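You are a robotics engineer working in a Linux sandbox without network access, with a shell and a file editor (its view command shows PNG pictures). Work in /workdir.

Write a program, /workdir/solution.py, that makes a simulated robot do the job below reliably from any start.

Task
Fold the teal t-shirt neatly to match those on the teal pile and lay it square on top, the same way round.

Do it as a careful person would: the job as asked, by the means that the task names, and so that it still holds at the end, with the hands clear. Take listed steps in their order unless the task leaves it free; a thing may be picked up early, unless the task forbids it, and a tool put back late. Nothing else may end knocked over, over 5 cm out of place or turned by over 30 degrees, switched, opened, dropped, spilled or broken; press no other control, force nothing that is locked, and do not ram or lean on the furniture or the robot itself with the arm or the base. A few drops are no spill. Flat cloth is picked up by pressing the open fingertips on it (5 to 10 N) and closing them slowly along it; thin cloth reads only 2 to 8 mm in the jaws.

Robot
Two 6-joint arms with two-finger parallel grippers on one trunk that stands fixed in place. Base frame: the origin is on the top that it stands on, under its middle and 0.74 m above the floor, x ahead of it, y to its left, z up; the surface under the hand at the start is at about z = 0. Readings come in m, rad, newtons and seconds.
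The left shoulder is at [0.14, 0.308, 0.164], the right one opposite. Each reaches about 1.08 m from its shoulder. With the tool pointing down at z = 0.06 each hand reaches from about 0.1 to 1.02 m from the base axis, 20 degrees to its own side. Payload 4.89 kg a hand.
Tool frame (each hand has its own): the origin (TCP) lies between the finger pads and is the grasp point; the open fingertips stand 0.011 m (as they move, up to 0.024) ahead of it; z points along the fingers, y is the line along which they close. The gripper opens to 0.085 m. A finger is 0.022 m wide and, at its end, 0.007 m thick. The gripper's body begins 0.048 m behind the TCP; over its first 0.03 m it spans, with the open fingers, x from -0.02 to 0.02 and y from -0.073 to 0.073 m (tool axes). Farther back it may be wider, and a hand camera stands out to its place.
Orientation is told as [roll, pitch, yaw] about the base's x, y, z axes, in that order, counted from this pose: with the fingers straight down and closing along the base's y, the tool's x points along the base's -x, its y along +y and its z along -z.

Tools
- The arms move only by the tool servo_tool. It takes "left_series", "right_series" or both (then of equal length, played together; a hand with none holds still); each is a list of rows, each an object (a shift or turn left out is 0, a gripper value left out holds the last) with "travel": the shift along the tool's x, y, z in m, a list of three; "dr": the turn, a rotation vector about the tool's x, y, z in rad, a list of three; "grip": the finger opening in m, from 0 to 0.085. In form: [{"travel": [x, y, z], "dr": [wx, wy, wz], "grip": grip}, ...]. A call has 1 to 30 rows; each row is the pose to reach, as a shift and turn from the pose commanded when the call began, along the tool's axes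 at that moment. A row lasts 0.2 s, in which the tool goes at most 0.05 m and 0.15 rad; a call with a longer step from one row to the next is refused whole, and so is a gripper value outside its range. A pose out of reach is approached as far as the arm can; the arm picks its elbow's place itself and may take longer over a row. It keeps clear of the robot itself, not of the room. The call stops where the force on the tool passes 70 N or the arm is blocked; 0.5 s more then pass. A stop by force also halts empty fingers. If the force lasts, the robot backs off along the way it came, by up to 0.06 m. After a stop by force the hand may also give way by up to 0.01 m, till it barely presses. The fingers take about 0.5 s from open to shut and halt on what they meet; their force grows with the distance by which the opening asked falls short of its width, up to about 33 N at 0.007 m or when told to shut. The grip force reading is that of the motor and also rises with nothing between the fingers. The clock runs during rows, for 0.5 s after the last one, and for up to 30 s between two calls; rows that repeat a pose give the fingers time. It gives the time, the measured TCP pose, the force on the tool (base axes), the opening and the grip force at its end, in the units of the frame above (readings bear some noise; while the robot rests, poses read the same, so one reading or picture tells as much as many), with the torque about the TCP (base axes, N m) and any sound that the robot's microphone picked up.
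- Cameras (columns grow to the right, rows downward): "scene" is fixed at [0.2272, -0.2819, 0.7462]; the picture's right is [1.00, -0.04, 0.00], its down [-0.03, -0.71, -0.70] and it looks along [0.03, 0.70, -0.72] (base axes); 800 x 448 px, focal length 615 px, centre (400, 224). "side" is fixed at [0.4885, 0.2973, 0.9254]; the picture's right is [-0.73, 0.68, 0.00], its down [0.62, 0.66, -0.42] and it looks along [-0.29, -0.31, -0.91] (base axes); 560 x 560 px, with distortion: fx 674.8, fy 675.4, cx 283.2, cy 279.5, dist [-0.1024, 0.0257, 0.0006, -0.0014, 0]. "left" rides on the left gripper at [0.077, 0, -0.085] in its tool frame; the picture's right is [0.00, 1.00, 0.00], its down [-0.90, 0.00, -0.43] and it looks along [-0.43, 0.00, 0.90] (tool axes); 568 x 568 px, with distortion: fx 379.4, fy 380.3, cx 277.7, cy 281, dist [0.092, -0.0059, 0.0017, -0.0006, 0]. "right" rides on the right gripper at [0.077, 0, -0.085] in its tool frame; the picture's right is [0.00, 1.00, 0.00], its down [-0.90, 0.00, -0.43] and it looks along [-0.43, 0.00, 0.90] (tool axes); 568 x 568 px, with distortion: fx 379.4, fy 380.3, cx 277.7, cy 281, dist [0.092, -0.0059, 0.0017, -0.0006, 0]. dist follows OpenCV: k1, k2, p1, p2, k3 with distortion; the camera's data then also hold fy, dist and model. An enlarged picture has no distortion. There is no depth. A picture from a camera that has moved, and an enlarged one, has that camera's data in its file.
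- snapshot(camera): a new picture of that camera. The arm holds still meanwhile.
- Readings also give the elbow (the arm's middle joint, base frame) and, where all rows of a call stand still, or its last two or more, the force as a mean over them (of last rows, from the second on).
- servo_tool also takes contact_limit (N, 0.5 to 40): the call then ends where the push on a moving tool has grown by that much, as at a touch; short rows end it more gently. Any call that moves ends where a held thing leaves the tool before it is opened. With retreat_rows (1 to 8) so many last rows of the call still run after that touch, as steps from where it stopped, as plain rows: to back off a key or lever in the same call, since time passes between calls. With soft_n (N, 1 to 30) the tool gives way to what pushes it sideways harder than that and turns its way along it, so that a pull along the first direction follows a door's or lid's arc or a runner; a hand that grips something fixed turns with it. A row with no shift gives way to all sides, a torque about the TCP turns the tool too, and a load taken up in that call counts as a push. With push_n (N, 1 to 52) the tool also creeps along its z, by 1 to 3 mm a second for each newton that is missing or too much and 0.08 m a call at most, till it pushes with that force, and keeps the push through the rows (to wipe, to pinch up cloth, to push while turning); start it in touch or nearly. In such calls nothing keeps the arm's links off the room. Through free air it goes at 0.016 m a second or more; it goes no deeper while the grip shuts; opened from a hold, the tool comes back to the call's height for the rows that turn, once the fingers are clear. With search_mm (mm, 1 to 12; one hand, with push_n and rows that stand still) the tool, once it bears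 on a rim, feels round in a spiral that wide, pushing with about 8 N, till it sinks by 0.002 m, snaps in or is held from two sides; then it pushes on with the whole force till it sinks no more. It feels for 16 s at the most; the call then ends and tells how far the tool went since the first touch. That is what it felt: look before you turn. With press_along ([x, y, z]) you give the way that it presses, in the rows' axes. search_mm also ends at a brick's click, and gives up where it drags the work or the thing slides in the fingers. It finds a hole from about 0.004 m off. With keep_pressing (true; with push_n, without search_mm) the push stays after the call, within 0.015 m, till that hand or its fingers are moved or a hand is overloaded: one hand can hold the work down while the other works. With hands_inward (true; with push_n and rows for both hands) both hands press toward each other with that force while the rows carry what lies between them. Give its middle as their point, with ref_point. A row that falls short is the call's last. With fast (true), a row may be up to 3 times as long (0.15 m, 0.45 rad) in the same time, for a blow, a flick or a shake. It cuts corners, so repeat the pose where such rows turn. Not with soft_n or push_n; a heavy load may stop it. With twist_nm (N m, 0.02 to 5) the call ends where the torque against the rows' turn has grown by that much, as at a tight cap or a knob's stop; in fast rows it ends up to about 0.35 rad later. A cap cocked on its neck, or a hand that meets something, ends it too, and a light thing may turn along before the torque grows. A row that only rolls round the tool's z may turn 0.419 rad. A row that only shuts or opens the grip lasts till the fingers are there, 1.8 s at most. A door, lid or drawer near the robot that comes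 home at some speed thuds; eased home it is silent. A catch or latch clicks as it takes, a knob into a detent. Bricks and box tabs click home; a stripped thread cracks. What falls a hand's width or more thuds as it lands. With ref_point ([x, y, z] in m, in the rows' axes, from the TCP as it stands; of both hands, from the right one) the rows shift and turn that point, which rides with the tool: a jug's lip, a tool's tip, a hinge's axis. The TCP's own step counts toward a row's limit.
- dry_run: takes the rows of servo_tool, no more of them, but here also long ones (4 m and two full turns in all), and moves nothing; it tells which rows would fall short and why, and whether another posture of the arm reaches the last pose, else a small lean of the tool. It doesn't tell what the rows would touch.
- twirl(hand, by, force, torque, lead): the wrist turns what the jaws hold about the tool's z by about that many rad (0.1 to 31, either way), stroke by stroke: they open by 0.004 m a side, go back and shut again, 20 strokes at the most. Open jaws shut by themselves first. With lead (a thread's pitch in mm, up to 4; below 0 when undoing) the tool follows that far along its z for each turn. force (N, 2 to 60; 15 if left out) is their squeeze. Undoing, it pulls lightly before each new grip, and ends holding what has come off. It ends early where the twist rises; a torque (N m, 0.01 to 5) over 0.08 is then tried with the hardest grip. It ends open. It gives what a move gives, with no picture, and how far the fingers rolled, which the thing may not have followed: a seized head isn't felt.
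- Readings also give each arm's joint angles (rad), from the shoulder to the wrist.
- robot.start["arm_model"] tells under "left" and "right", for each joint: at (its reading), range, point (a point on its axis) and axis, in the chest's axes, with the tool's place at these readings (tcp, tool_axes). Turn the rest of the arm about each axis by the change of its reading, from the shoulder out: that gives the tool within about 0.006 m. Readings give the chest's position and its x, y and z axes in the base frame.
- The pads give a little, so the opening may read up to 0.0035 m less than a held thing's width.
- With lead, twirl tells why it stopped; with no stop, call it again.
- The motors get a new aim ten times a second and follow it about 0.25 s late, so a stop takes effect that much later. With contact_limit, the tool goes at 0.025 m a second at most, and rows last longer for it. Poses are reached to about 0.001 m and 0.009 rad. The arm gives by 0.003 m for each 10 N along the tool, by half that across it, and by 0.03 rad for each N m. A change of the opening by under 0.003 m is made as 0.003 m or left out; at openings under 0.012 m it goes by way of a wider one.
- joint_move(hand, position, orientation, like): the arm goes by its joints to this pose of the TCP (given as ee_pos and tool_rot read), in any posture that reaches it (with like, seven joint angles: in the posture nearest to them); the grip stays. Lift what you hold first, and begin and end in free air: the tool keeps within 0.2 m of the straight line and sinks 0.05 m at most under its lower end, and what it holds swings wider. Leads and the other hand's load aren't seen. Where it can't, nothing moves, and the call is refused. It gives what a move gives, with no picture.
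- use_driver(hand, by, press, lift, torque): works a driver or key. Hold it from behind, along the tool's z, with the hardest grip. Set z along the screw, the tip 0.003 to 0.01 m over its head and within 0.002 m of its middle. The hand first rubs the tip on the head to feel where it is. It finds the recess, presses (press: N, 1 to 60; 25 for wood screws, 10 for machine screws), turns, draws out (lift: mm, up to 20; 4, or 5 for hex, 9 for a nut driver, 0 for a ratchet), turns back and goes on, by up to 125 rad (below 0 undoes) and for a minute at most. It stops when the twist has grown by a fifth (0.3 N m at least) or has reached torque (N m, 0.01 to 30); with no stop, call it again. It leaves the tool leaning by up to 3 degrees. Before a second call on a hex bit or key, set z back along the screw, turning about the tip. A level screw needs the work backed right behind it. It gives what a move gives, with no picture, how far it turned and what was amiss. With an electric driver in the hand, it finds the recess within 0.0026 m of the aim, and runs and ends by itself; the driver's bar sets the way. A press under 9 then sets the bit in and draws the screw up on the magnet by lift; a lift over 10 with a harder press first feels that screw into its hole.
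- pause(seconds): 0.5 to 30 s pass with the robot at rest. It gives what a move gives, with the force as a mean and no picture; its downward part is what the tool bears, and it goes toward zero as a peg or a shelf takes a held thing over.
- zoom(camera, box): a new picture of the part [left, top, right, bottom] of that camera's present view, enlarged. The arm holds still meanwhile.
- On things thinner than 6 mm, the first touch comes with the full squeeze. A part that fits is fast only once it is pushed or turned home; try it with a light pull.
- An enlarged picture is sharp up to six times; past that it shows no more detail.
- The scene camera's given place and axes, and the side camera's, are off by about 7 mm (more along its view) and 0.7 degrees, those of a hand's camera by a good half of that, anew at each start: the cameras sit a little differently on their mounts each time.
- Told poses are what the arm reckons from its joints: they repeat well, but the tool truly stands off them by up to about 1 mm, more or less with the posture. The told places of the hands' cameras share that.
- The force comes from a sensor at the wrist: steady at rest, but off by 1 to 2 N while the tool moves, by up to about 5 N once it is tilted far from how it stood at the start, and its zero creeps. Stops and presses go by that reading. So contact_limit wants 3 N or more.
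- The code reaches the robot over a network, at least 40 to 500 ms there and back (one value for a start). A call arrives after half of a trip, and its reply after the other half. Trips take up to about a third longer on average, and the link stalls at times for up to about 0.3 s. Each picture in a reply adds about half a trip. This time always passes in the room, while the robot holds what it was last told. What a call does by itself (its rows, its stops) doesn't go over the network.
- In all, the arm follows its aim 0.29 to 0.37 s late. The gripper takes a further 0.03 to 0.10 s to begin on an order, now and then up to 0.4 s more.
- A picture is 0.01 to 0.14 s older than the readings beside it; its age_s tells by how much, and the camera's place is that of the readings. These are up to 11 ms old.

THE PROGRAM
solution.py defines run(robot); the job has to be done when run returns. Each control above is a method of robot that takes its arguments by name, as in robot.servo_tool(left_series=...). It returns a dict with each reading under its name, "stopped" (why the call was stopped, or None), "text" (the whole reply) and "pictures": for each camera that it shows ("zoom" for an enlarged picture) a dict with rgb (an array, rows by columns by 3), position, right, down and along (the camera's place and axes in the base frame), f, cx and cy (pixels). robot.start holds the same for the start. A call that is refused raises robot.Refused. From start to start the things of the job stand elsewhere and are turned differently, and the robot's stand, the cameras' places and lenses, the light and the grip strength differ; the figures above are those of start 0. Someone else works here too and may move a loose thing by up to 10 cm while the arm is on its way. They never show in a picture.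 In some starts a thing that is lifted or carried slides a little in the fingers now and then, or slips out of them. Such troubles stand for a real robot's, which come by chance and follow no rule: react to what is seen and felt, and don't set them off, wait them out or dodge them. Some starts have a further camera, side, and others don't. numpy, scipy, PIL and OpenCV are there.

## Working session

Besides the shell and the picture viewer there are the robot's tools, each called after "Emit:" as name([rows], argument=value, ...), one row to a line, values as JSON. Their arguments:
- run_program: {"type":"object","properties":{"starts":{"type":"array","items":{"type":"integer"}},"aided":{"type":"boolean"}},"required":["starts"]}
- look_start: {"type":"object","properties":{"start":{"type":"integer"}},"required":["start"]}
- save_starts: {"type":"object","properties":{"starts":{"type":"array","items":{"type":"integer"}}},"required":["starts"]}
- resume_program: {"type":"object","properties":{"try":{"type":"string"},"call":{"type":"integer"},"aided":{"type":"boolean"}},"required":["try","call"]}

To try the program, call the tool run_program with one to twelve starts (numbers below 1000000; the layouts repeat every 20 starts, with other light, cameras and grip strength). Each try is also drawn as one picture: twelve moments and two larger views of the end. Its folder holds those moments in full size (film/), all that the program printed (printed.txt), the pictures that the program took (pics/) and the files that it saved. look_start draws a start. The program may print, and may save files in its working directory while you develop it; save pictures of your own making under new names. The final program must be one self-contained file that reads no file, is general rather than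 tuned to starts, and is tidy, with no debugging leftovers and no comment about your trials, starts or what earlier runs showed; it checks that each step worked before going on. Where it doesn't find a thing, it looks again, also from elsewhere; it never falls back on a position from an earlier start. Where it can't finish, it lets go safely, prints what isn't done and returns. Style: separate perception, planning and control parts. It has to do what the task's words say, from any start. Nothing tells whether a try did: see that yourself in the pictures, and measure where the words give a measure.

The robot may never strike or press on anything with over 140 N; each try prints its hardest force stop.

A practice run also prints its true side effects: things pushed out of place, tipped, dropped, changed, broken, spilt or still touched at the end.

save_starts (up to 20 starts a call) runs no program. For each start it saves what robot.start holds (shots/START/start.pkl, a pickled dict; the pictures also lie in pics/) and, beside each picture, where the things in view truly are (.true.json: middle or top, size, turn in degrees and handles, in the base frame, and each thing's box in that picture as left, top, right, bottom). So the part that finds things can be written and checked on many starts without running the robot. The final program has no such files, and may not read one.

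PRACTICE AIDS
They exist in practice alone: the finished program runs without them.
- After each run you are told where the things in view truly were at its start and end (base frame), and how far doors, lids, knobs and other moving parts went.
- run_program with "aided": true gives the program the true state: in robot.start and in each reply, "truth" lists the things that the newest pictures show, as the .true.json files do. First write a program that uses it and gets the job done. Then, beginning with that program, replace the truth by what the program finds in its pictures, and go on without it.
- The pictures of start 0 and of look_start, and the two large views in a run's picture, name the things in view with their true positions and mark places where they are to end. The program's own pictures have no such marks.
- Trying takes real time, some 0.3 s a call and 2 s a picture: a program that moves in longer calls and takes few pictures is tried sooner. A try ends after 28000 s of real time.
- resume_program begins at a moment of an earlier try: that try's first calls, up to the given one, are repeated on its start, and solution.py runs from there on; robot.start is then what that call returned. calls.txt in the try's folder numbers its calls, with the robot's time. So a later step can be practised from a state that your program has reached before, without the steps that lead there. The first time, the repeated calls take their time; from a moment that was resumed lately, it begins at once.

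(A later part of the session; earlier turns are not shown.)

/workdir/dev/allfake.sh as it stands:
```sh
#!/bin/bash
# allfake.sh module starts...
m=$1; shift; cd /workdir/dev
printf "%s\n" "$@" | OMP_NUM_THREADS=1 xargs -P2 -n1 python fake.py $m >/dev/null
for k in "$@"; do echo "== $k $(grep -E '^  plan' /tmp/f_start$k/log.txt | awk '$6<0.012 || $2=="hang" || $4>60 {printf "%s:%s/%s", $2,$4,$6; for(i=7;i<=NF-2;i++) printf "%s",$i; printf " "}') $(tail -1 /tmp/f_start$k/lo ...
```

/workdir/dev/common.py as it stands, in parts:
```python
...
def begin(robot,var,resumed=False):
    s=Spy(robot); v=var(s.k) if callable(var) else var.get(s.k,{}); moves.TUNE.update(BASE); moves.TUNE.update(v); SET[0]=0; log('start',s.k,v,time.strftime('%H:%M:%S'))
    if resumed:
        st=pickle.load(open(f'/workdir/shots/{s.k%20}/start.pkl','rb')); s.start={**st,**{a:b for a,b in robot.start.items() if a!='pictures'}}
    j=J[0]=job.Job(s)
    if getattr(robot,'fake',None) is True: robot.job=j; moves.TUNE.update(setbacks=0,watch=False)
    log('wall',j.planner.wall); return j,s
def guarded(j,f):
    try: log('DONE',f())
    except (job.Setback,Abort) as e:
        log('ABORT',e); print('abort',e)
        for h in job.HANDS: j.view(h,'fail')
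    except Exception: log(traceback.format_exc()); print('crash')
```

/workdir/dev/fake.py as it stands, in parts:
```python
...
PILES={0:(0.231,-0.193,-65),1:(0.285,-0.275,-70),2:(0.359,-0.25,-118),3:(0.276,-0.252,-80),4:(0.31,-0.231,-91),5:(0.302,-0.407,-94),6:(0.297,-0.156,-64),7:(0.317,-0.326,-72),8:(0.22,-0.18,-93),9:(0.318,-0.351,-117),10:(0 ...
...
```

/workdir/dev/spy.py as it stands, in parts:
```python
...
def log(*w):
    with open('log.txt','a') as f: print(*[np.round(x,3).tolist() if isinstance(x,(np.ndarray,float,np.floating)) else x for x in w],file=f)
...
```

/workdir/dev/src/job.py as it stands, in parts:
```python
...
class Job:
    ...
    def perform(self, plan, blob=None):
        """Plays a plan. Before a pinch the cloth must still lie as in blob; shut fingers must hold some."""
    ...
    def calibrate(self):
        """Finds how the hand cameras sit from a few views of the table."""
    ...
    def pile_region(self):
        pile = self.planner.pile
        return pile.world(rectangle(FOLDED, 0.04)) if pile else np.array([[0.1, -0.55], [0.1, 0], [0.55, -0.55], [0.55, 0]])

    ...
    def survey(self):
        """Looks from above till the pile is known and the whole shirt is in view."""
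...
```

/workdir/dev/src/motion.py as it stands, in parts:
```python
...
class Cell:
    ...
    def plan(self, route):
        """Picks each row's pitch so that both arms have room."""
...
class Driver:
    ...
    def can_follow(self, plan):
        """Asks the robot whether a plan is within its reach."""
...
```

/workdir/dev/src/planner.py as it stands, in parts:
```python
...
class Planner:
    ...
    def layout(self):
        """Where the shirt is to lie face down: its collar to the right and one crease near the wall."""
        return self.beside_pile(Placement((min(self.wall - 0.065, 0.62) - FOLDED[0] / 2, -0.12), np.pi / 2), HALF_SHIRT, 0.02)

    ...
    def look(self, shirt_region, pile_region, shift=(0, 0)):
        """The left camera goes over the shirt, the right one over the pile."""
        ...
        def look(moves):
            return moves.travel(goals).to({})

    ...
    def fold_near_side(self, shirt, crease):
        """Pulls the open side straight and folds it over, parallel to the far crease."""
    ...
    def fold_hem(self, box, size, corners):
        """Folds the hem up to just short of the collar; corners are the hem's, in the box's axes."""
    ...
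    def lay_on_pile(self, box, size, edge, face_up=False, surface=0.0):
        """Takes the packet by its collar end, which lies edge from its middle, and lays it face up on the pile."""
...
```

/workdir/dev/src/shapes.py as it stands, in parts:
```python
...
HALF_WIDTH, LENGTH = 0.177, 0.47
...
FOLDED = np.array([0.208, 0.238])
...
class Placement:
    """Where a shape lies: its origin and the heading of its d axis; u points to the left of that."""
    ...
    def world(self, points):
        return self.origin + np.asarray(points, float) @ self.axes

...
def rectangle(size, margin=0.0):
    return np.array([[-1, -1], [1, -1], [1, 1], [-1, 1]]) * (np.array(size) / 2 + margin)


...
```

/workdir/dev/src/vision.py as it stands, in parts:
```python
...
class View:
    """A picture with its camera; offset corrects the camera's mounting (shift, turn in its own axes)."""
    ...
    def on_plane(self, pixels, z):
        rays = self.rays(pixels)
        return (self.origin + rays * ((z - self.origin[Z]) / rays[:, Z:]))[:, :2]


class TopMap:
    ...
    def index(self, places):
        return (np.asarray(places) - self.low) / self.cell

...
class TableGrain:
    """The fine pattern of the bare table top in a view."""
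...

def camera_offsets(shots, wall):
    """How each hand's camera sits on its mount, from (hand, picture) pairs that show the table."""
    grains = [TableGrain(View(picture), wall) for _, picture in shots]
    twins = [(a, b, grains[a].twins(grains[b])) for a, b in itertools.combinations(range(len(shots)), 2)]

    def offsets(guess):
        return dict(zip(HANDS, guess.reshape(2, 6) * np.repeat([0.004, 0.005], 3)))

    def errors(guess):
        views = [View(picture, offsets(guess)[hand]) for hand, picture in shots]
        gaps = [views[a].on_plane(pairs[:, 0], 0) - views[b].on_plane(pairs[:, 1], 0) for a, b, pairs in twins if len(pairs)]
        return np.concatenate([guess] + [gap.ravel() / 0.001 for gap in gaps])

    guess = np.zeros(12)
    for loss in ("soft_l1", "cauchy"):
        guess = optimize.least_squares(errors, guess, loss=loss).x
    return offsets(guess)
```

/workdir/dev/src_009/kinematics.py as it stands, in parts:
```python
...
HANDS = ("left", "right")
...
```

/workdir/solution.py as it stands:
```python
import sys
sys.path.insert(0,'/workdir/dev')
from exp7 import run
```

```bash
cd /workdir; grep offsets /tmp/f_start*/log.txt | cut -c1-200; python dev/tops.py 2 1.5 /tmp/f_start16/*diag.pkl /tmp/f_start18/*diag.pkl
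```

```text
/tmp/f_start0/log.txt:  # offsets [0.158, 0.736, -0.776, -1.012, -0.257, -0.568] [-0.158, -0.814, 0.936, 0.82, -0.297, 0.027]
/tmp/f_start1/log.txt:  # offsets [6.22, 8.587, -29.399, 0.381, -18.851, 1.034] [1.052, -9.498, 2.917, 0.934, -1.612, 0.451]
/tmp/f_start10/log.txt:  # offsets [-2.038, -16.589, 14.431, 1.107, 18.056, -2.301] [15.854, -17.329, 21.334, -0.205, 4.165, 0.25]
/tmp/f_start11/log.txt:  # offsets [0.0, 0.0, 0.0, 0.0, 0.0, 0.0] [-13.31, -12.841, 0.426, 0.671, -0.851, 0.451]
/tmp/f_start12/log.txt:  # offsets [3.004, -2.451, -1.424, 20.221, 0.542, 9.386] [-19.054, -19.295, 1.369, -10.834, 40.447, 0.232]
/tmp/f_start13/log.txt:  # offsets [-0.166, -5.708, 0.288, 1.805, -1.371, 0.406] [-2.654, -5.066, 0.107, 0.926, -3.019, -1.083]
/tmp/f_start14/log.txt:  # offsets [-1.065, 1.477, 0.866, -4.238, 48.208, 0.023] [16.523, 10.598, -21.129, -1.202, -0.469, -36.271]
/tmp/f_start15/log.txt:  # offsets [17.592, 18.17, -0.154, -0.788, 1.084, 0.543] [0.0, 0.0, 0.0, 0.0, 0.0, 0.0]
/tmp/f_start16/log.txt:  # offsets [12.798, 21.916, -0.274, -0.617, 1.226, 0.613] [0.482, -1.518, 53.51, 43.037, 4.299, 1.643]
/tmp/f_start17/log.txt:  # offsets [0.385, 10.726, -8.104, -1.829, 30.127, 1.034] [0.379, 9.664, 1.549, -0.385, -0.653, 0.773]
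/tmp/f_start18/log.txt:  # offsets [20.321, 17.599, -0.108, -0.822, 1.011, 0.507] [0.09, -38.341, 69.219, -9.044, 30.72, 0.656]
/tmp/f_start19/log.txt:  # offsets [17.592, 18.17, -0.154, -0.788, 1.084, 0.543] [0.0, 0.0, 0.0, 0.0, 0.0, 0.0]
/tmp/f_start2/log.txt:  # offsets [17.075, 18.691, -0.166, -0.762, 1.089, 0.547] [7.552, 2.153, 0.016, 3.483, -16.832, -1.416]
/tmp/f_start3/log.txt:  # offsets [4.418, 15.883, -0.854, -0.304, 0.314, 38.667] [-4.928, 7.699, 3.293, 13.562, 4.469, 41.242]
/tmp/f_start4/log.txt:  # offsets [-0.009, -0.987, -0.334, 0.516, 0.031, 0.011] [0.0, 0.0, 0.0, 0.0, 0.0, 0.0]
/tmp/f_start5/log.txt:  # offsets [1.57, -12.499, -7.172, -36.978, 1.391, 19.762] [11.298, -36.446, 1.235, -63.726, -0.823, -0.434]
/tmp/f_start6/log.txt:  # offsets [0.021, 9.051, -14.752, -1.437, 26.537, 16.319] [3.122, 4.886, -1.519, -1.995, 1.969, 0.694]
/tmp/f_start7/log.txt:  # offsets [0.0, 0.0, 0.0, 0.0, 0.0, 0.0] [0.0, 0.0, 0.0, 0.0, 0.0, 0.0]
/tmp/f_start8/log.txt:  # offsets [-1.071, 1.034, -0.364, -0.808, -0.833, 0.404] [1.071, -0.518, -0.616, 0.275, 1.261, -1.013]
/tmp/f_start9/log.txt:  # offsets [-0.529, 7.613, -0.96, -1.093, -0.978, -0.672] [0.524, -1.701, 0.476, 1.289, -0.21, -0.814]
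```

View /workdir/dev/v.png

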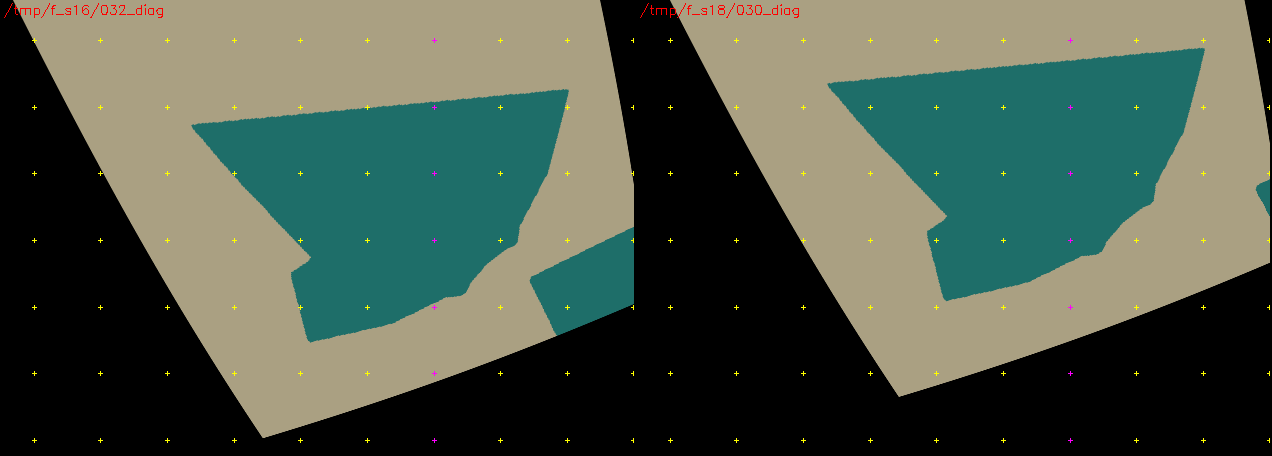

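```bash
cd /workdir; python - <<'EOF'
s=open('dev/src/vision.py').read()
a=s.index('def camera_offsets')
s=s[:a]+'''def camera_offsets(shots, wall):
    """How each hand's camera sits on its mount, from (hand, picture) pairs that show the table."""
    grains = [TableGrain(View(picture), wall) for _, picture in shots]
    twins = [(a, b, grains[a].twins(grains[b])) for a, b in itertools.combinations(range(len(shots)), 2)]

    def offsets(guess):
        return dict(zip(HANDS, guess.reshape(2, 6) * np.repeat([0.004, 0.005], 3)))

    def gaps(guess):
        views = [View(picture, offsets(guess)[hand]) for hand, picture in shots]
        return np.vstack([np.zeros((0, 2))] + [views[a].on_plane(pairs[:, 0], 0) - views[b].on_plane(pairs[:, 1], 0)
                                               for a, b, pairs in twins if len(pairs)])

    guess, scale = np.zeros(12), 0.005
    for _ in range(6):
        guess = optimize.least_squares(lambda g: np.r_[g, np.ravel(gaps(g) / scale)], guess).x
        scale = np.hypot(np.linalg.norm(gaps(guess), axis=1, keepdims=True), 0.001)
    print("calibration", len(scale), np.sum(scale < 0.002), np.median(scale), file=open("log.txt", "a"))
    return offsets(guess * (np.sum(scale < 0.002) >= 40))
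'''
open('dev/src/vision.py','w').write(s)
EOF
cat > dev/probe.py <<'EOF'
"""calibration and dry runs of the late plans with ideal shapes"""
from common import *
from fake import PILES
import types
WALLS={**{k:0.735 for k in range(20)},**dict.fromkeys((3,5,10,12,16),0.63),**dict.fromkeys((0,1,8,11,13),0.685)}
def dry(j,k):
    p=j.planner; g=p.layout(); w=FOLDED[0]/2
    shirt=types.SimpleNamespace(hem=g,sleeve=g,collar=g); crease=Placement(g.world((-w,0)),g.angle)
    strip=Placement(g.world((0,LENGTH/2)),g.angle); packet=Placement(g.world((0,0.122)),g.angle)
    for name,region,f in (('D',g.world([(-0.12,-0.03),(-0.12,0.51),(0.2,0.51),(0.3,0.11)]),lambda:p.fold_near_side(shirt,crease)),
                   ('E',strip.world(rectangle((0.208,LENGTH),0.03)),lambda:p.fold_hem(strip,np.array([0.208,LENGTH]),[np.array([s*w,LENGTH/2]) for s in(1,-1)])),
                   ('F',packet.world(rectangle(FOLDED,0.03)),lambda:p.lay_on_pile(packet,np.array([0.21,0.245]),0.105))):
        try:
            j.perform(p.look(region,j.pile_region())); log('TRY',k,name); plan=f(); ok=j.driver.can_follow(plan); log('RESULT',k,name,ok,plan.margin,plan.cost)
        except Setback as e: log('RESULT',k,name,'SETBACK',e)
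def work(j,s):
    j.calibrate(); blob=j.survey(); dry(j,s.k)
    for k in OTHER.get(s.k,()):
        x,y,a=PILES[k]; j.planner.pile=Placement((x,y),np.radians(a-90)); j.planner.wall=j.planner.cell.wall=WALLS[k]; dry(j,k)
OTHER={2:[4],7:[6],9:[13],18:[3],19:[11],15:[0],17:[14],1:[],5:[],8:[],10:[],12:[16]}
def run(robot):
    j,s=begin(robot,{'setbacks':5,'tmax':1e9})
    guarded(j,lambda:work(j,s))
EOF
(cd dev; OMP_NUM_THREADS=1 python fake.py probe 12; grep -v "snaps\|servo" /tmp/f_start12/log.txt | cut -c1-150)
sed -i 's/exp7/probe/' solution.py
```

```text
start 12 {} 00:20:23
wall 0.634
calibration 12 5 0.010230153989345823
  # offsets [0.0, 0.0, -0.0, 0.0, -0.0, 0.0] [-0.0, -0.0, 0.0, -0.0, -0.0, -0.0]
  # pile [0.341, -0.41] -102.875 0.977
TRY 12 D
  # unpleat [0.0, -0.0] width 0.208
  plan fold cost 33 margin 0.022 [0.25, 1, 1] cpu 2.6
[14 dry_r] 0s every row is in reach
[15 dry_r] 0s every row is in reach
RESULT 12 D True 0.022 32.995
TRY 12 E
  plan fold cost 96 margin 0.016 [0.8, 0.45, -1, 0, 0] cpu 7.3
[17 dry_r] 0s every row is in reach
[18 dry_r] 0s every row is in reach
[19 dry_r] 0s every row is in reach
[20 dry_r] 0s every row is in reach
RESULT 12 E True 0.016 95.873
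TRY 12 F
  plan lay cost 125 margin 0.002 [0.0, (0.4, 0.45), 1, 1] cpu 13.9
      why left 54-55/63 [0.43, -0.34, 0.08, -0.45, -0.4, -1.8, 0.0] room 0.002 slack 0.60 wall 0.002 between 0.019 (10,10) [0.8, 1.02, 0.77, 1.58, 1.0
[22 dry_r] 0s every row is in reach
[23 dry_r] 0s every row is in reach
[24 dry_r] 0s every row is in reach
[25 dry_r] 0s every row is in reach
[26 dry_r] 0s every row is in reach
[27 dry_r] 0s every row is in reach
RESULT 12 F True 0.002 125.025
TRY 16 D
  # unpleat [0.0, -0.0] width 0.208
  plan fold cost 33 margin 0.024 [0.25, 1, 0] cpu 15.2
[29 dry_r] 0s every row is in reach
[30 dry_r] 0s every row is in reach
RESULT 16 D True 0.024 33.187
TRY 16 E
  plan fold cost 93 margin 0.015 [0.8, 0.45, -1, 0, 0] cpu 20.0
[32 dry_r] 0s every row is in reach
[33 dry_r] 0s every row is in reach
[34 dry_r] 0s every row is in reach
[35 dry_r] 0s every row is in reach
RESULT 16 E True 0.015 92.971
TRY 16 F
  plan lay cost 215 margin 0.001 [0.015, (0.7, 0.45), 1, 1] cpu 26.7
[37 dry_r] 0s every row is in reach
[38 dry_r] 0s every row is in reach
[39 dry_r] 0s every row is in reach
[40 dry_r] 0s every row is in reach
[41 dry_r] 0s every row is in reach
[42 dry_r] 0s every row is in reach
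RESULT 16 F True 0.001 215.038
DONE None
```

Emit:
run_program(starts=[1,2,5,7,8,9,10,12,15,17,18,19], aided=true)

```text
start 1: the program ran to its end; ended at 32 s after 27 calls; force stops 0; side effects: none; picture: runs/010_start1/film.png
truly, at the start (base frame, m): teal t-shirt middle [0.298, 0.238, 0.026], its own corners (two of the hem, then the upper outer ends) [[0.24, 0.224, 0.006], [0.273, 0.266, 0.002], [0.302, 0.204, 0.001], [0.317, 0.383, 0.007]], the middle of its top edge [0.343, 0.27, 0.002], 21% lying open; folded teal t-shirt middle [0.285, -0.275, 0.031], turned -70.0 degrees
truly, at the end (base frame, m): teal t-shirt middle [0.298, 0.238, 0.026], its own corners (two of the hem, then the upper outer ends) [[0.24, 0.224, 0.006], [0.273, 0.266, 0.002], [0.302, 0.204, 0.001], [0.317, 0.383, 0.007]], the middle of its top edge [0.343, 0.27, 0.002], 21% lying open; folded teal t-shirt middle [0.285, -0.275, 0.031], turned -70.0 degrees; folded teal t-shirt middle [0.298, -0.274, 0.01], turned -72.0 degrees

start 2: the program ran to its end; ended at 39 s after 38 calls; force stops 0; side effects: none; picture: runs/010_start2/film.png
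truly, at the start (base frame, m): teal t-shirt middle [0.361, 0.224, 0.026], its own corners (two of the hem, then the upper outer ends) [[0.306, 0.203, 0.006], [0.334, 0.249, 0.002], [0.37, 0.19, 0.001], [0.365, 0.37, 0.007]], the middle of its top edge [0.403, 0.261, 0.002], 20% lying open; folded teal t-shirt middle [0.359, -0.25, 0.031], turned -118.0 degrees; folded teal t-shirt middle [0.364, -0.257, 0.01], turned -121.0 degrees
truly, at the end (base frame, m): teal t-shirt middle [0.361, 0.224, 0.026], its own corners (two of the hem, then the upper outer ends) [[0.306, 0.203, 0.006], [0.334, 0.249, 0.002], [0.37, 0.19, 0.001], [0.365, 0.37, 0.007]], the middle of its top edge [0.403, 0.261, 0.002], 20% lying open; folded teal t-shirt middle [0.359, -0.25, 0.031], turned -118.0 degrees; folded teal t-shirt middle [0.364, -0.257, 0.01], turned -121.0 degrees

start 5: the program ran to its end; ended at 33 s after 27 calls; force stops 0; side effects: none; picture: runs/010_start5/film.png
truly, at the start (base frame, m): teal t-shirt middle [0.272, 0.06, 0.026], its own corners (two of the hem, then the upper outer ends) [[0.214, 0.048, 0.006], [0.248, 0.089, 0.002], [0.276, 0.026, 0.001], [0.298, 0.204, 0.007]], the middle of its top edge [0.319, 0.091, 0.002], 20% lying open
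truly, at the end (base frame, m): teal t-shirt middle [0.272, 0.06, 0.026], its own corners (two of the hem, then the upper outer ends) [[0.214, 0.048, 0.006], [0.248, 0.089, 0.002], [0.276, 0.026, 0.001], [0.298, 0.204, 0.007]], the middle of its top edge [0.319, 0.091, 0.002], 20% lying open; folded teal t-shirt middle [0.302, -0.407, 0.031], turned -94.0 degrees; folded teal t-shirt middle [0.311, -0.42, 0.01], turned -97.0 degrees

start 7: the program ran to its end; ended at 50 s after 38 calls; force stops 0; side effects: none; picture: runs/010_start7/film.png
truly, at the start (base frame, m): teal t-shirt middle [0.272, 0.033, 0.026], its own corners (two of the hem, then the upper outer ends) [[0.213, 0.025, 0.006], [0.25, 0.063, 0.002], [0.273, -0.002, 0.001], [0.307, 0.175, 0.007]], the middle of its top edge [0.32, 0.06, 0.002], 21% lying open; folded teal t-shirt middle [0.317, -0.326, 0.031], turned -72.0 degrees
truly, at the end (base frame, m): teal t-shirt middle [0.272, 0.033, 0.026], its own corners (two of the hem, then the upper outer ends) [[0.213, 0.025, 0.006], [0.25, 0.063, 0.002], [0.273, -0.002, 0.001], [0.307, 0.175, 0.007]], the middle of its top edge [0.32, 0.06, 0.002], 21% lying open; folded teal t-shirt middle [0.317, -0.326, 0.031], turned -72.0 degrees; folded teal t-shirt middle [0.33, -0.323, 0.01], turned -75.0 degrees

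start 8: the program ran to its end; ended at 28 s after 33 calls; force stops 0; side effects: none; picture: runs/010_start8/film.png
truly, at the start (base frame, m): teal t-shirt middle [0.292, 0.252, 0.026], its own corners (two of the hem, then the upper outer ends) [[0.25, 0.211, 0.006], [0.257, 0.264, 0.002], [0.314, 0.225, 0.001], [0.238, 0.388, 0.007]], the middle of its top edge [0.316, 0.303, 0.002], 21% lying open
truly, at the end (base frame, m): teal t-shirt middle [0.292, 0.252, 0.026], its own corners (two of the hem, then the upper outer ends) [[0.25, 0.211, 0.006], [0.257, 0.264, 0.002], [0.314, 0.225, 0.001], [0.238, 0.388, 0.007]], the middle of its top edge [0.316, 0.303, 0.002], 21% lying open; folded teal t-shirt middle [0.222, -0.179, 0.031], turned -100.0 degrees; folded teal t-shirt middle [0.23, -0.195, 0.01], turned -102.0 degrees

start 9: the program ran to its end; ended at 38 s after 42 calls; force stops 0; side effects: none; picture: runs/010_start9/film.png
truly, at the start (base frame, m): teal t-shirt middle [0.271, 0.184, 0.026], its own corners (two of the hem, then the upper outer ends) [[0.213, 0.169, 0.006], [0.245, 0.212, 0.002], [0.276, 0.15, 0.001], [0.289, 0.329, 0.007]], the middle of its top edge [0.315, 0.217, 0.002], 20% lying open
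truly, at the end (base frame, m): teal t-shirt middle [0.271, 0.184, 0.026], its own corners (two of the hem, then the upper outer ends) [[0.213, 0.169, 0.006], [0.245, 0.212, 0.002], [0.276, 0.15, 0.001], [0.289, 0.329, 0.007]], the middle of its top edge [0.315, 0.217, 0.002], 20% lying open; folded teal t-shirt middle [0.318, -0.351, 0.031], turned -117.0 degrees; folded teal t-shirt middle [0.323, -0.358, 0.01], turned -120.0 degrees

start 10: the program ran to its end; ended at 29 s after 29 calls; force stops 0; side effects: none; picture: runs/010_start10/film.png
truly, at the start (base frame, m): teal t-shirt middle [0.27, 0.218, 0.026], its own corners (two of the hem, then the upper outer ends) [[0.218, 0.188, 0.006], [0.238, 0.238, 0.002], [0.284, 0.186, 0.001], [0.249, 0.362, 0.007]], the middle of its top edge [0.304, 0.261, 0.002], 20% lying open
truly, at the end (base frame, m): teal t-shirt middle [0.27, 0.218, 0.026], its own corners (two of the hem, then the upper outer ends) [[0.218, 0.188, 0.006], [0.238, 0.238, 0.002], [0.284, 0.186, 0.001], [0.249, 0.362, 0.007]], the middle of its top edge [0.304, 0.261, 0.002], 20% lying open; folded teal t-shirt middle [0.216, -0.146, 0.031], turned -84.0 degrees; folded teal t-shirt middle [0.23, -0.149, 0.01], turned -87.0 degrees

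start 12: the program ran to its end; ended at 45 s after 45 calls; force stops 0; side effects: none; picture: runs/010_start12/film.png
truly, at the start (base frame, m): teal t-shirt middle [0.233, 0.065, 0.026], its own corners (two of the hem, then the upper outer ends) [[0.173, 0.062, 0.006], [0.214, 0.097, 0.002], [0.23, 0.03, 0.001], [0.282, 0.202, 0.007]], the middle of its top edge [0.283, 0.087, 0.002], 20% lying open
truly, at the end (base frame, m): teal t-shirt middle [0.233, 0.065, 0.026], its own corners (two of the hem, then the upper outer ends) [[0.173, 0.062, 0.006], [0.214, 0.097, 0.002], [0.23, 0.03, 0.001], [0.282, 0.202, 0.007]], the middle of its top edge [0.283, 0.087, 0.002], 20% lying open; folded teal t-shirt middle [0.341, -0.41, 0.031], turned -103.0 degrees; folded teal t-shirt middle [0.348, -0.423, 0.01], turned -106.0 degrees

start 15: the program ran to its end; ended at 48 s after 50 calls; force stops 0; side effects: none; picture: runs/010_start15/film.png
truly, at the start (base frame, m): teal t-shirt middle [0.361, 0.245, 0.026], its own corners (two of the hem, then the upper outer ends) [[0.312, 0.211, 0.006], [0.328, 0.263, 0.002], [0.378, 0.214, 0.001], [0.33, 0.388, 0.007]], the middle of its top edge [0.393, 0.291, 0.002], 20% lying open
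truly, at the end (base frame, m): teal t-shirt middle [0.361, 0.245, 0.026], its own corners (two of the hem, then the upper outer ends) [[0.312, 0.211, 0.006], [0.328, 0.263, 0.002], [0.378, 0.214, 0.001], [0.33, 0.388, 0.007]], the middle of its top edge [0.393, 0.291, 0.002], 20% lying open; folded teal t-shirt middle [0.185, -0.202, 0.031], turned -68.0 degrees; folded teal t-shirt middle [0.198, -0.202, 0.01], turned -71.0 degrees

start 17: the program ran to its end; ended at 40 s after 38 calls; force stops 0; side effects: none; picture: runs/010_start17/film.png
truly, at the start (base frame, m): teal t-shirt middle [0.294, 0.248, 0.026], its own corners (two of the hem, then the upper outer ends) [[0.236, 0.235, 0.006], [0.27, 0.277, 0.002], [0.298, 0.214, 0.001], [0.318, 0.392, 0.007]], the middle of its top edge [0.34, 0.279, 0.002], 21% lying open; folded teal t-shirt middle [0.22, -0.141, 0.031], turned -107.0 degrees; folded teal t-shirt middle [0.227, -0.152, 0.01], turned -109.0 degrees
truly, at the end (base frame, m): teal t-shirt middle [0.294, 0.248, 0.026], its own corners (two of the hem, then the upper outer ends) [[0.236, 0.235, 0.006], [0.27, 0.277, 0.002], [0.298, 0.214, 0.001], [0.318, 0.392, 0.007]], the middle of its top edge [0.34, 0.279, 0.002], 21% lying open; folded teal t-shirt middle [0.22, -0.141, 0.031], turned -107.0 degrees

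start 18: the program ran to its end; ended at 47 s after 40 calls; force stops 0; side effects: none; picture: runs/010_start18/film.png
truly, at the start (base frame, m): teal t-shirt middle [0.268, 0.044, 0.026], its own corners (two of the hem, then the upper outer ends) [[0.212, 0.023, 0.006], [0.241, 0.069, 0.002], [0.277, 0.01, 0.001], [0.273, 0.19, 0.007]], the middle of its top edge [0.31, 0.08, 0.002], 20% lying open; folded teal t-shirt middle [0.422, -0.403, 0.031], turned -62.0 degrees
truly, at the end (base frame, m): teal t-shirt middle [0.268, 0.044, 0.026], its own corners (two of the hem, then the upper outer ends) [[0.212, 0.023, 0.006], [0.241, 0.069, 0.002], [0.277, 0.01, 0.001], [0.273, 0.19, 0.007]], the middle of its top edge [0.31, 0.08, 0.002], 20% lying open

start 19: the program ran to its end; ended at 37 s after 42 calls; force stops 0; side effects: none; picture: runs/010_start19/film.png
truly, at the start (base frame, m): teal t-shirt middle [0.365, 0.271, 0.026], its own corners (two of the hem, then the upper outer ends) [[0.306, 0.27, 0.006], [0.348, 0.304, 0.002], [0.362, 0.236, 0.001], [0.418, 0.407, 0.007]], the middle of its top edge [0.417, 0.291, 0.002], 20% lying open; folded teal t-shirt middle [0.267, -0.168, 0.031], turned -83.0 degrees; folded teal t-shirt middle [0.281, -0.17, 0.01], turned -86.0 degrees
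truly, at the end (base frame, m): teal t-shirt middle [0.365, 0.271, 0.026], its own corners (two of the hem, then the upper outer ends) [[0.306, 0.27, 0.006], [0.348, 0.304, 0.002], [0.362, 0.236, 0.001], [0.418, 0.407, 0.007]], the middle of its top edge [0.417, 0.291, 0.002], 20% lying open; folded teal t-shirt middle [0.267, -0.168, 0.031], turned -83.0 degrees; folded teal t-shirt middle [0.281, -0.17, 0.01], turned -86.0 degrees
```

```bash
cd /workdir; for k in 1 2 5 7 8 9 10 12 15 17 18 19; do echo "== $k"; grep -h "calibration\|offsets\|# pile\|RESULT\|short\|plan lay\|!!" runs/010_start$k/log.txt | cut -c1-230; done
```

```text
== 1
calibration 506 506 0.001059038480233112
  # offsets [1.182, 2.397, 8.114, 3.722, -4.417, 4.018] [3.261, 7.197, -3.973, -1.126, 7.256, -2.108]
  # pile [0.286, -0.275] -71.565 0.889
RESULT 1 D True 0.021 25.672
RESULT 1 E True 0.02 53.477
  plan lay cost 162 margin -0.003 [0.0, (0.7, 0.45), 1, 1] cpu 15.0
RESULT 1 F True -0.003 161.676
== 2
calibration 362 348 0.0012225573571811154
  # offsets [-1.633, 1.449, -0.829, -0.454, 4.758, -4.171] [-0.63, -2.362, 6.382, -2.421, 0.552, -2.897]
  # pile [0.359, -0.251] -120.069 0.885
RESULT 2 D True 0.022 13.787
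RESULT 2 E True 0.026 36.119
  plan lay cost 68 margin 0.014 [0.0, (0.4, 0.45), 1, 1] cpu 8.7
RESULT 2 F True 0.014 68.121
RESULT 4 D True 0.022 13.787
RESULT 4 E True 0.026 36.119
  plan lay cost 92 margin 0.014 [0.0, (0.4, 0.45), 1, 1] cpu 15.4
RESULT 4 F True 0.014 91.817
== 5
calibration 433 427 0.001114393345331116
  # offsets [3.769, 0.608, 1.762, 2.57, -5.871, 4.763] [-3.865, 0.432, -0.437, -5.28, 0.149, -4.264]
  # pile [0.303, -0.407] -95.194 0.898
RESULT 5 D True 0.024 33.187
RESULT 5 E True 0.015 93.241
  plan lay cost 263 margin 0.005 [0.045, (0.7, 0.45), 1, 1] cpu 15.2
RESULT 5 F True 0.005 263.448
== 7
calibration 578 577 0.0011013987384187554
  # offsets [0.112, 1.608, -1.288, -5.423, -7.537, -6.083] [-2.482, -1.326, -5.317, 4.301, -2.435, 1.042]
  # pile [0.317, -0.325] -74.055 0.887
RESULT 7 D True 0.021 14.323
RESULT 7 E True 0.026 36.119
  plan lay cost 136 margin 0.001 [0.03, (0.4, 0.45), 1, 1] cpu 15.1
RESULT 7 F True 0.001 136.184
RESULT 6 D True 0.022 16.884
RESULT 6 E True 0.021 53.511
  plan lay cost 91 margin 0.014 [0.0, (0.4, 0.45), 1, 1] cpu 21.6
RESULT 6 F True 0.014 91.281
== 8
calibration 344 324 0.0012457725680760758
  # offsets [-4.447, 0.775, 5.331, 1.157, -3.812, 1.864] [2.559, 0.603, -1.819, 2.922, -2.615, -6.24]
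  # pile [0.227, -0.181] -102.529 0.89
RESULT 8 D True 0.021 24.352
RESULT 8 E True 0.02 54.056
  plan lay cost 166 margin 0.004 [0.0, (0.4, 0.45), 1, 1] cpu 15.7
[22 dry_r] 7s right hand would fall short: row 17, 18, 19, 20, 21 (row 17: the arm would meet the robot's body; short by 0.046 m and 0.035 rad; another posture of the arm reaches the last pose)
  plan lay cost 167 margin 0.004 [0.0, (0.4, 0.45), 1, 1] cpu 15.7
[24 dry_r] 1s right hand would fall short: row 18, 19, 20, 21, 22 (row 18: the arm would meet the robot's body; short by 0.046 m and 0.035 rad; another posture of the arm reaches the last pose)
  plan lay cost 169 margin 0.004 [0.0, (0.4, 0.45), 1, 1] cpu 15.7
[26 dry_r] 2s right hand would fall short: row 18, 19, 20, 21, 22 (row 18: the arm would meet the robot's body; short by 0.046 m and 0.035 rad; another posture of the arm reaches the last pose)
  plan lay cost 171 margin 0.005 [0.0, (0.4, 0.15), 1, 1] cpu 15.7
[27 dry_r] 1s right hand would fall short: row 17, 18, 19, 20, 21 (row 17: the arm would meet the robot's body; short by 0.052 m and 0.07 rad; another posture of the arm reaches the last pose)
  plan lay cost 191 margin 0.010 [0.015, (0.4, 0.45), 1, 1] cpu 15.7
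RESULT 8 F True 0.01 191.402
== 9
calibration 495 484 0.0011430411883087772
  # offsets [-0.333, 5.007, -5.68, -0.194, 3.381, 7.107] [1.414, -6.501, -3.219, 5.201, 2.588, 6.534]
  # pile [0.316, -0.352] -117.646 0.924
RESULT 9 D True 0.019 14.999
RESULT 9 E True 0.026 36.4
  plan lay cost 95 margin 0.002 [0.0, (0.4, 0.45), 1, 1] cpu 8.5
RESULT 9 F True 0.002 94.502
RESULT 13 D True 0.024 24.577
RESULT 13 E True 0.02 50.666
  plan lay cost 158 margin 0.010 [0.0, (0.7, 0.45), 1, 1] cpu 21.8
RESULT 13 F True 0.01 157.589
== 10
calibration 334 329 0.0011385564402294555
  # offsets [-0.975, -0.817, 8.815, 4.268, 9.926, 1.266] [2.761, -1.753, 7.915, 0.559, -4.23, 0.739]
  # pile [0.222, -0.149] -87.455 0.891
RESULT 10 D True 0.013 53.531
RESULT 10 E True 0.006 166.699
  plan lay cost 139 margin 0.010 [0.0, (0.4, 0.45), 1, 1] cpu 15.7
RESULT 10 F True 0.01 139.351
== 12
calibration 241 236 0.0012771615842654435
  # offsets [1.976, 0.506, 2.348, 2.801, 2.086, -4.304] [-2.916, -3.997, 1.914, -2.438, 5.303, -3.372]
  # pile [0.34, -0.409] -104.036 0.929
  # pile [0.34, -0.412] -104.036 0.882
RESULT 12 D True 0.022 33.309
RESULT 12 E True 0.016 95.873
  plan lay cost 146 margin 0.001 [0.0, (0.4, 0.45), 1, 1] cpu 15.8
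RESULT 12 F True 0.001 145.683
RESULT 16 D True 0.024 33.187
RESULT 16 E True 0.015 92.971
  plan lay cost 215 margin 0.001 [0.015, (0.7, 0.45), 1, 1] cpu 28.3
RESULT 16 F True 0.001 215.038
== 15
calibration 269 259 0.001204883510407485
  # offsets [-2.668, 2.678, -3.734, 4.502, -7.022, 2.41] [-2.913, -1.236, 2.35, -2.865, -0.312, -1.881]
  # pile [0.187, -0.203] -70.71 0.881
RESULT 15 D True 0.022 13.814
RESULT 15 E True 0.026 36.119
  plan lay cost 111 margin 0.005 [0.0, (0.4, 0.45), 1, 1] cpu 9.3
RESULT 15 F True 0.005 111.249
RESULT 0 D True 0.023 24.788
RESULT 0 E True 0.018 51.266
  plan lay cost 136 margin 0.010 [0.0, (0.4, 0.45), 1, 1] cpu 22.6
RESULT 0 F True 0.01 135.515
== 17
calibration 202 195 0.0012483563661874544
  # offsets [-0.139, -3.787, 0.355, -1.828, 9.885, -0.384] [2.578, -2.347, 2.044, 0.6, -7.165, -3.459]
  # pile [0.224, -0.144] -109.654 0.888
RESULT 17 D True 0.023 14.695
RESULT 17 E True 0.026 36.119
  plan lay cost 97 margin 0.012 [0.0, (0.4, 0.45), 1, 1] cpu 8.7
RESULT 17 F True 0.012 97.378
RESULT 14 D True 0.022 13.767
RESULT 14 E True 0.026 36.119
  plan lay cost 87 margin 0.007 [0.0, (0.4, 0.45), 1, 1] cpu 15.3
RESULT 14 F True 0.007 87.461
== 18
calibration 409 399 0.0011147001188365703
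  # offsets [-2.521, -0.565, 7.474, -0.458, 5.216, -2.67] [3.021, -1.998, -5.532, 0.972, 0.062, -5.585]
  # pile [0.424, -0.4] -63.435 0.878
RESULT 18 D True 0.022 13.806
RESULT 18 E True 0.026 36.4
  plan lay cost 97 margin 0.014 [0.0, (0.4, 0.45), 1, 1] cpu 8.4
RESULT 18 F True 0.014 97.176
RESULT 3 D True 0.024 33.192
RESULT 3 E True 0.011 96.988
  plan lay cost 142 margin 0.010 [0.0, (0.4, 0.45), 1, 1] cpu 22.0
RESULT 3 F True 0.01 141.762
== 19
calibration 463 455 0.001136189541822212
  # offsets [-1.449, -1.168, 1.992, -0.39, -5.84, 6.782] [0.606, -0.099, -3.797, 3.366, -4.486, 11.043]
  # pile [0.27, -0.169] -86.82 0.893
RESULT 19 D True 0.024 19.291
RESULT 19 E True 0.017 41.333
  plan lay cost 86 margin 0.012 [0.0, (0.4, 0.45), 1, 1] cpu 8.4
RESULT 19 F True 0.012 86.348
RESULT 11 D True 0.022 23.871
RESULT 11 E True 0.02 54.045
  plan lay cost 148 margin 0.009 [0.0, (0.4, 0.45), 1, 1] cpu 21.9
RESULT 11 F True 0.009 147.833
```

```bash
cd /workdir
cat > dev/exp8.py <<'EOF'
from common import *
C0=dict(c_sleeve=(0.225,0.108),CS=(0.05,0.002,8),spread=-0.01); C1={}; C2=dict(c_sleeve=(0.195,0.09),CS=(0.065,0.002,8),c_brush=0.05)
C3=dict(c_sleeve=(0.18,0.08),CS=(0.05,0.002,8),c_skew=-0.25,c_brush=0.05); C4=dict(spread=-0.012,c_lead=0.015); C5=dict(spread=0.004,drag=0.075)
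LD=dict(D=(0.04,0.004,0)); E2=dict(E=(0.05,0.004,8),hem_in=0.027); E3=dict(hem_spread=0.004,E=(0.04,0.004,9))
F2=dict(low=0.026,ahead=0.018,f_brush=0.05); F3=dict(corner_in=0.045,F=(0.063,0.007,8),hem_short=0.05)
V={2:{**C0,**E2},3:{**C0,**F2},7:{**C1},10:{**C1,**LD,**E3},11:{**C2,**F3},1:{**C2,**LD,**E2},17:{**C3,**E3,**F2},5:{**C3},
   18:{**C4,**LD,**F3},8:{**C4,**E3},19:{**C5,**E2,**F2},15:{**C5,**LD}}
def run(robot):
    j,s=begin(robot,lambda k:{'setbacks':0,'tmax':175,'lax':2.0,**V.get(k%20,{})})
    guarded(j,j.work)
EOF
sed -i 's/from probe/from exp8/' solution.py; dev/allfake.sh exp8 1 2 3 5 7 8 10 11 15 17 18 19
```

```text
== 1 hang:33/0.014[0.2,1.393] lay:149/-0.002[0.0,(0.7,0.45),1,1]  DONE True
== 2 hang:30/0.029[0.2,1.52] lay:71/0.013[0.0,(0.4,0.45),1,1]  DONE True
== 3 hang:86/0.013[0.28,1.153] fold:101/0.010[0.8,0.45,-1,0,0] lay:135/0.010[0.0,(0.4,0.45),1,1]  DONE True
== 5 hang:29/0.022[0.28,1.313] fold:93/0.014[0.8,0.45,-1,0,0] lay:260/0.005[0.045,(0.7,0.45),1,1]  DONE True
== 7 hang:30/0.042[0.2,1.296] lay:128/0.003[0.03,(0.4,0.45),1,1]  DONE True
== 8 hang:47/0.018[0.2,2.023] lay:170/0.002[0.0,(0.4,0.45),1,1]  DONE True
why right 46-46/63 [0.13, -0.25, 0.23, -0.41, 0.0, -1.75, 0.0] room 0.002 slack 0.27 wall 0.407 between 0.012 (10,10) [0.13, -0.78, 2.3, 1.13, 1.45, 1.86]
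== 10 hang:35/0.022[0.28,1.744] fold:51/0.011[0.25,1,0] fold:180/0.005[0.8,0.45,-1,0,0] lay:138/0.010[0.0,(0.4,0.45),1,1]  DONE True
== 11 hang:33/0.027[0.2,2.07] lay:134/0.010[0.0,(0.4,0.45),1,1]  DONE True
== 15 hang:31/0.024[0.28,-1.249] lay:101/0.001[0.0,(0.4,0.45),1,1]  DONE True
why right 44-46/63 [0.13, -0.31, 0.25, -0.4, 0.0, -1.19, 0.0] room 0.001 slack 0.18 wall 0.473 between 0.012 (10,10) [0.06, -0.85, 2.25, 1.02, 1.69, 1.27]
== 17 hang:34/0.022[0.2,1.338] lay:100/0.012[0.0,(0.4,0.45),1,1]  DONE True
== 18 hang:28/0.042[0.2,1.52] lay:97/0.013[0.0,(0.4,0.45),1,1]  DONE True
== 19 hang:28/0.024[0.2,1.153] lay:85/0.014[0.0,(0.4,0.45),1,1]  DONE True
numpy/_core/fromnumeric.py:3860: RuntimeWarning: Mean of empty slice.
  return _methods._mean(a, axis=axis, dtype=dtype,
numpy/_core/_methods.py:144: RuntimeWarning: invalid value encountered in scalar divide
  ret = ret.dtype.type(ret / rcount)
```

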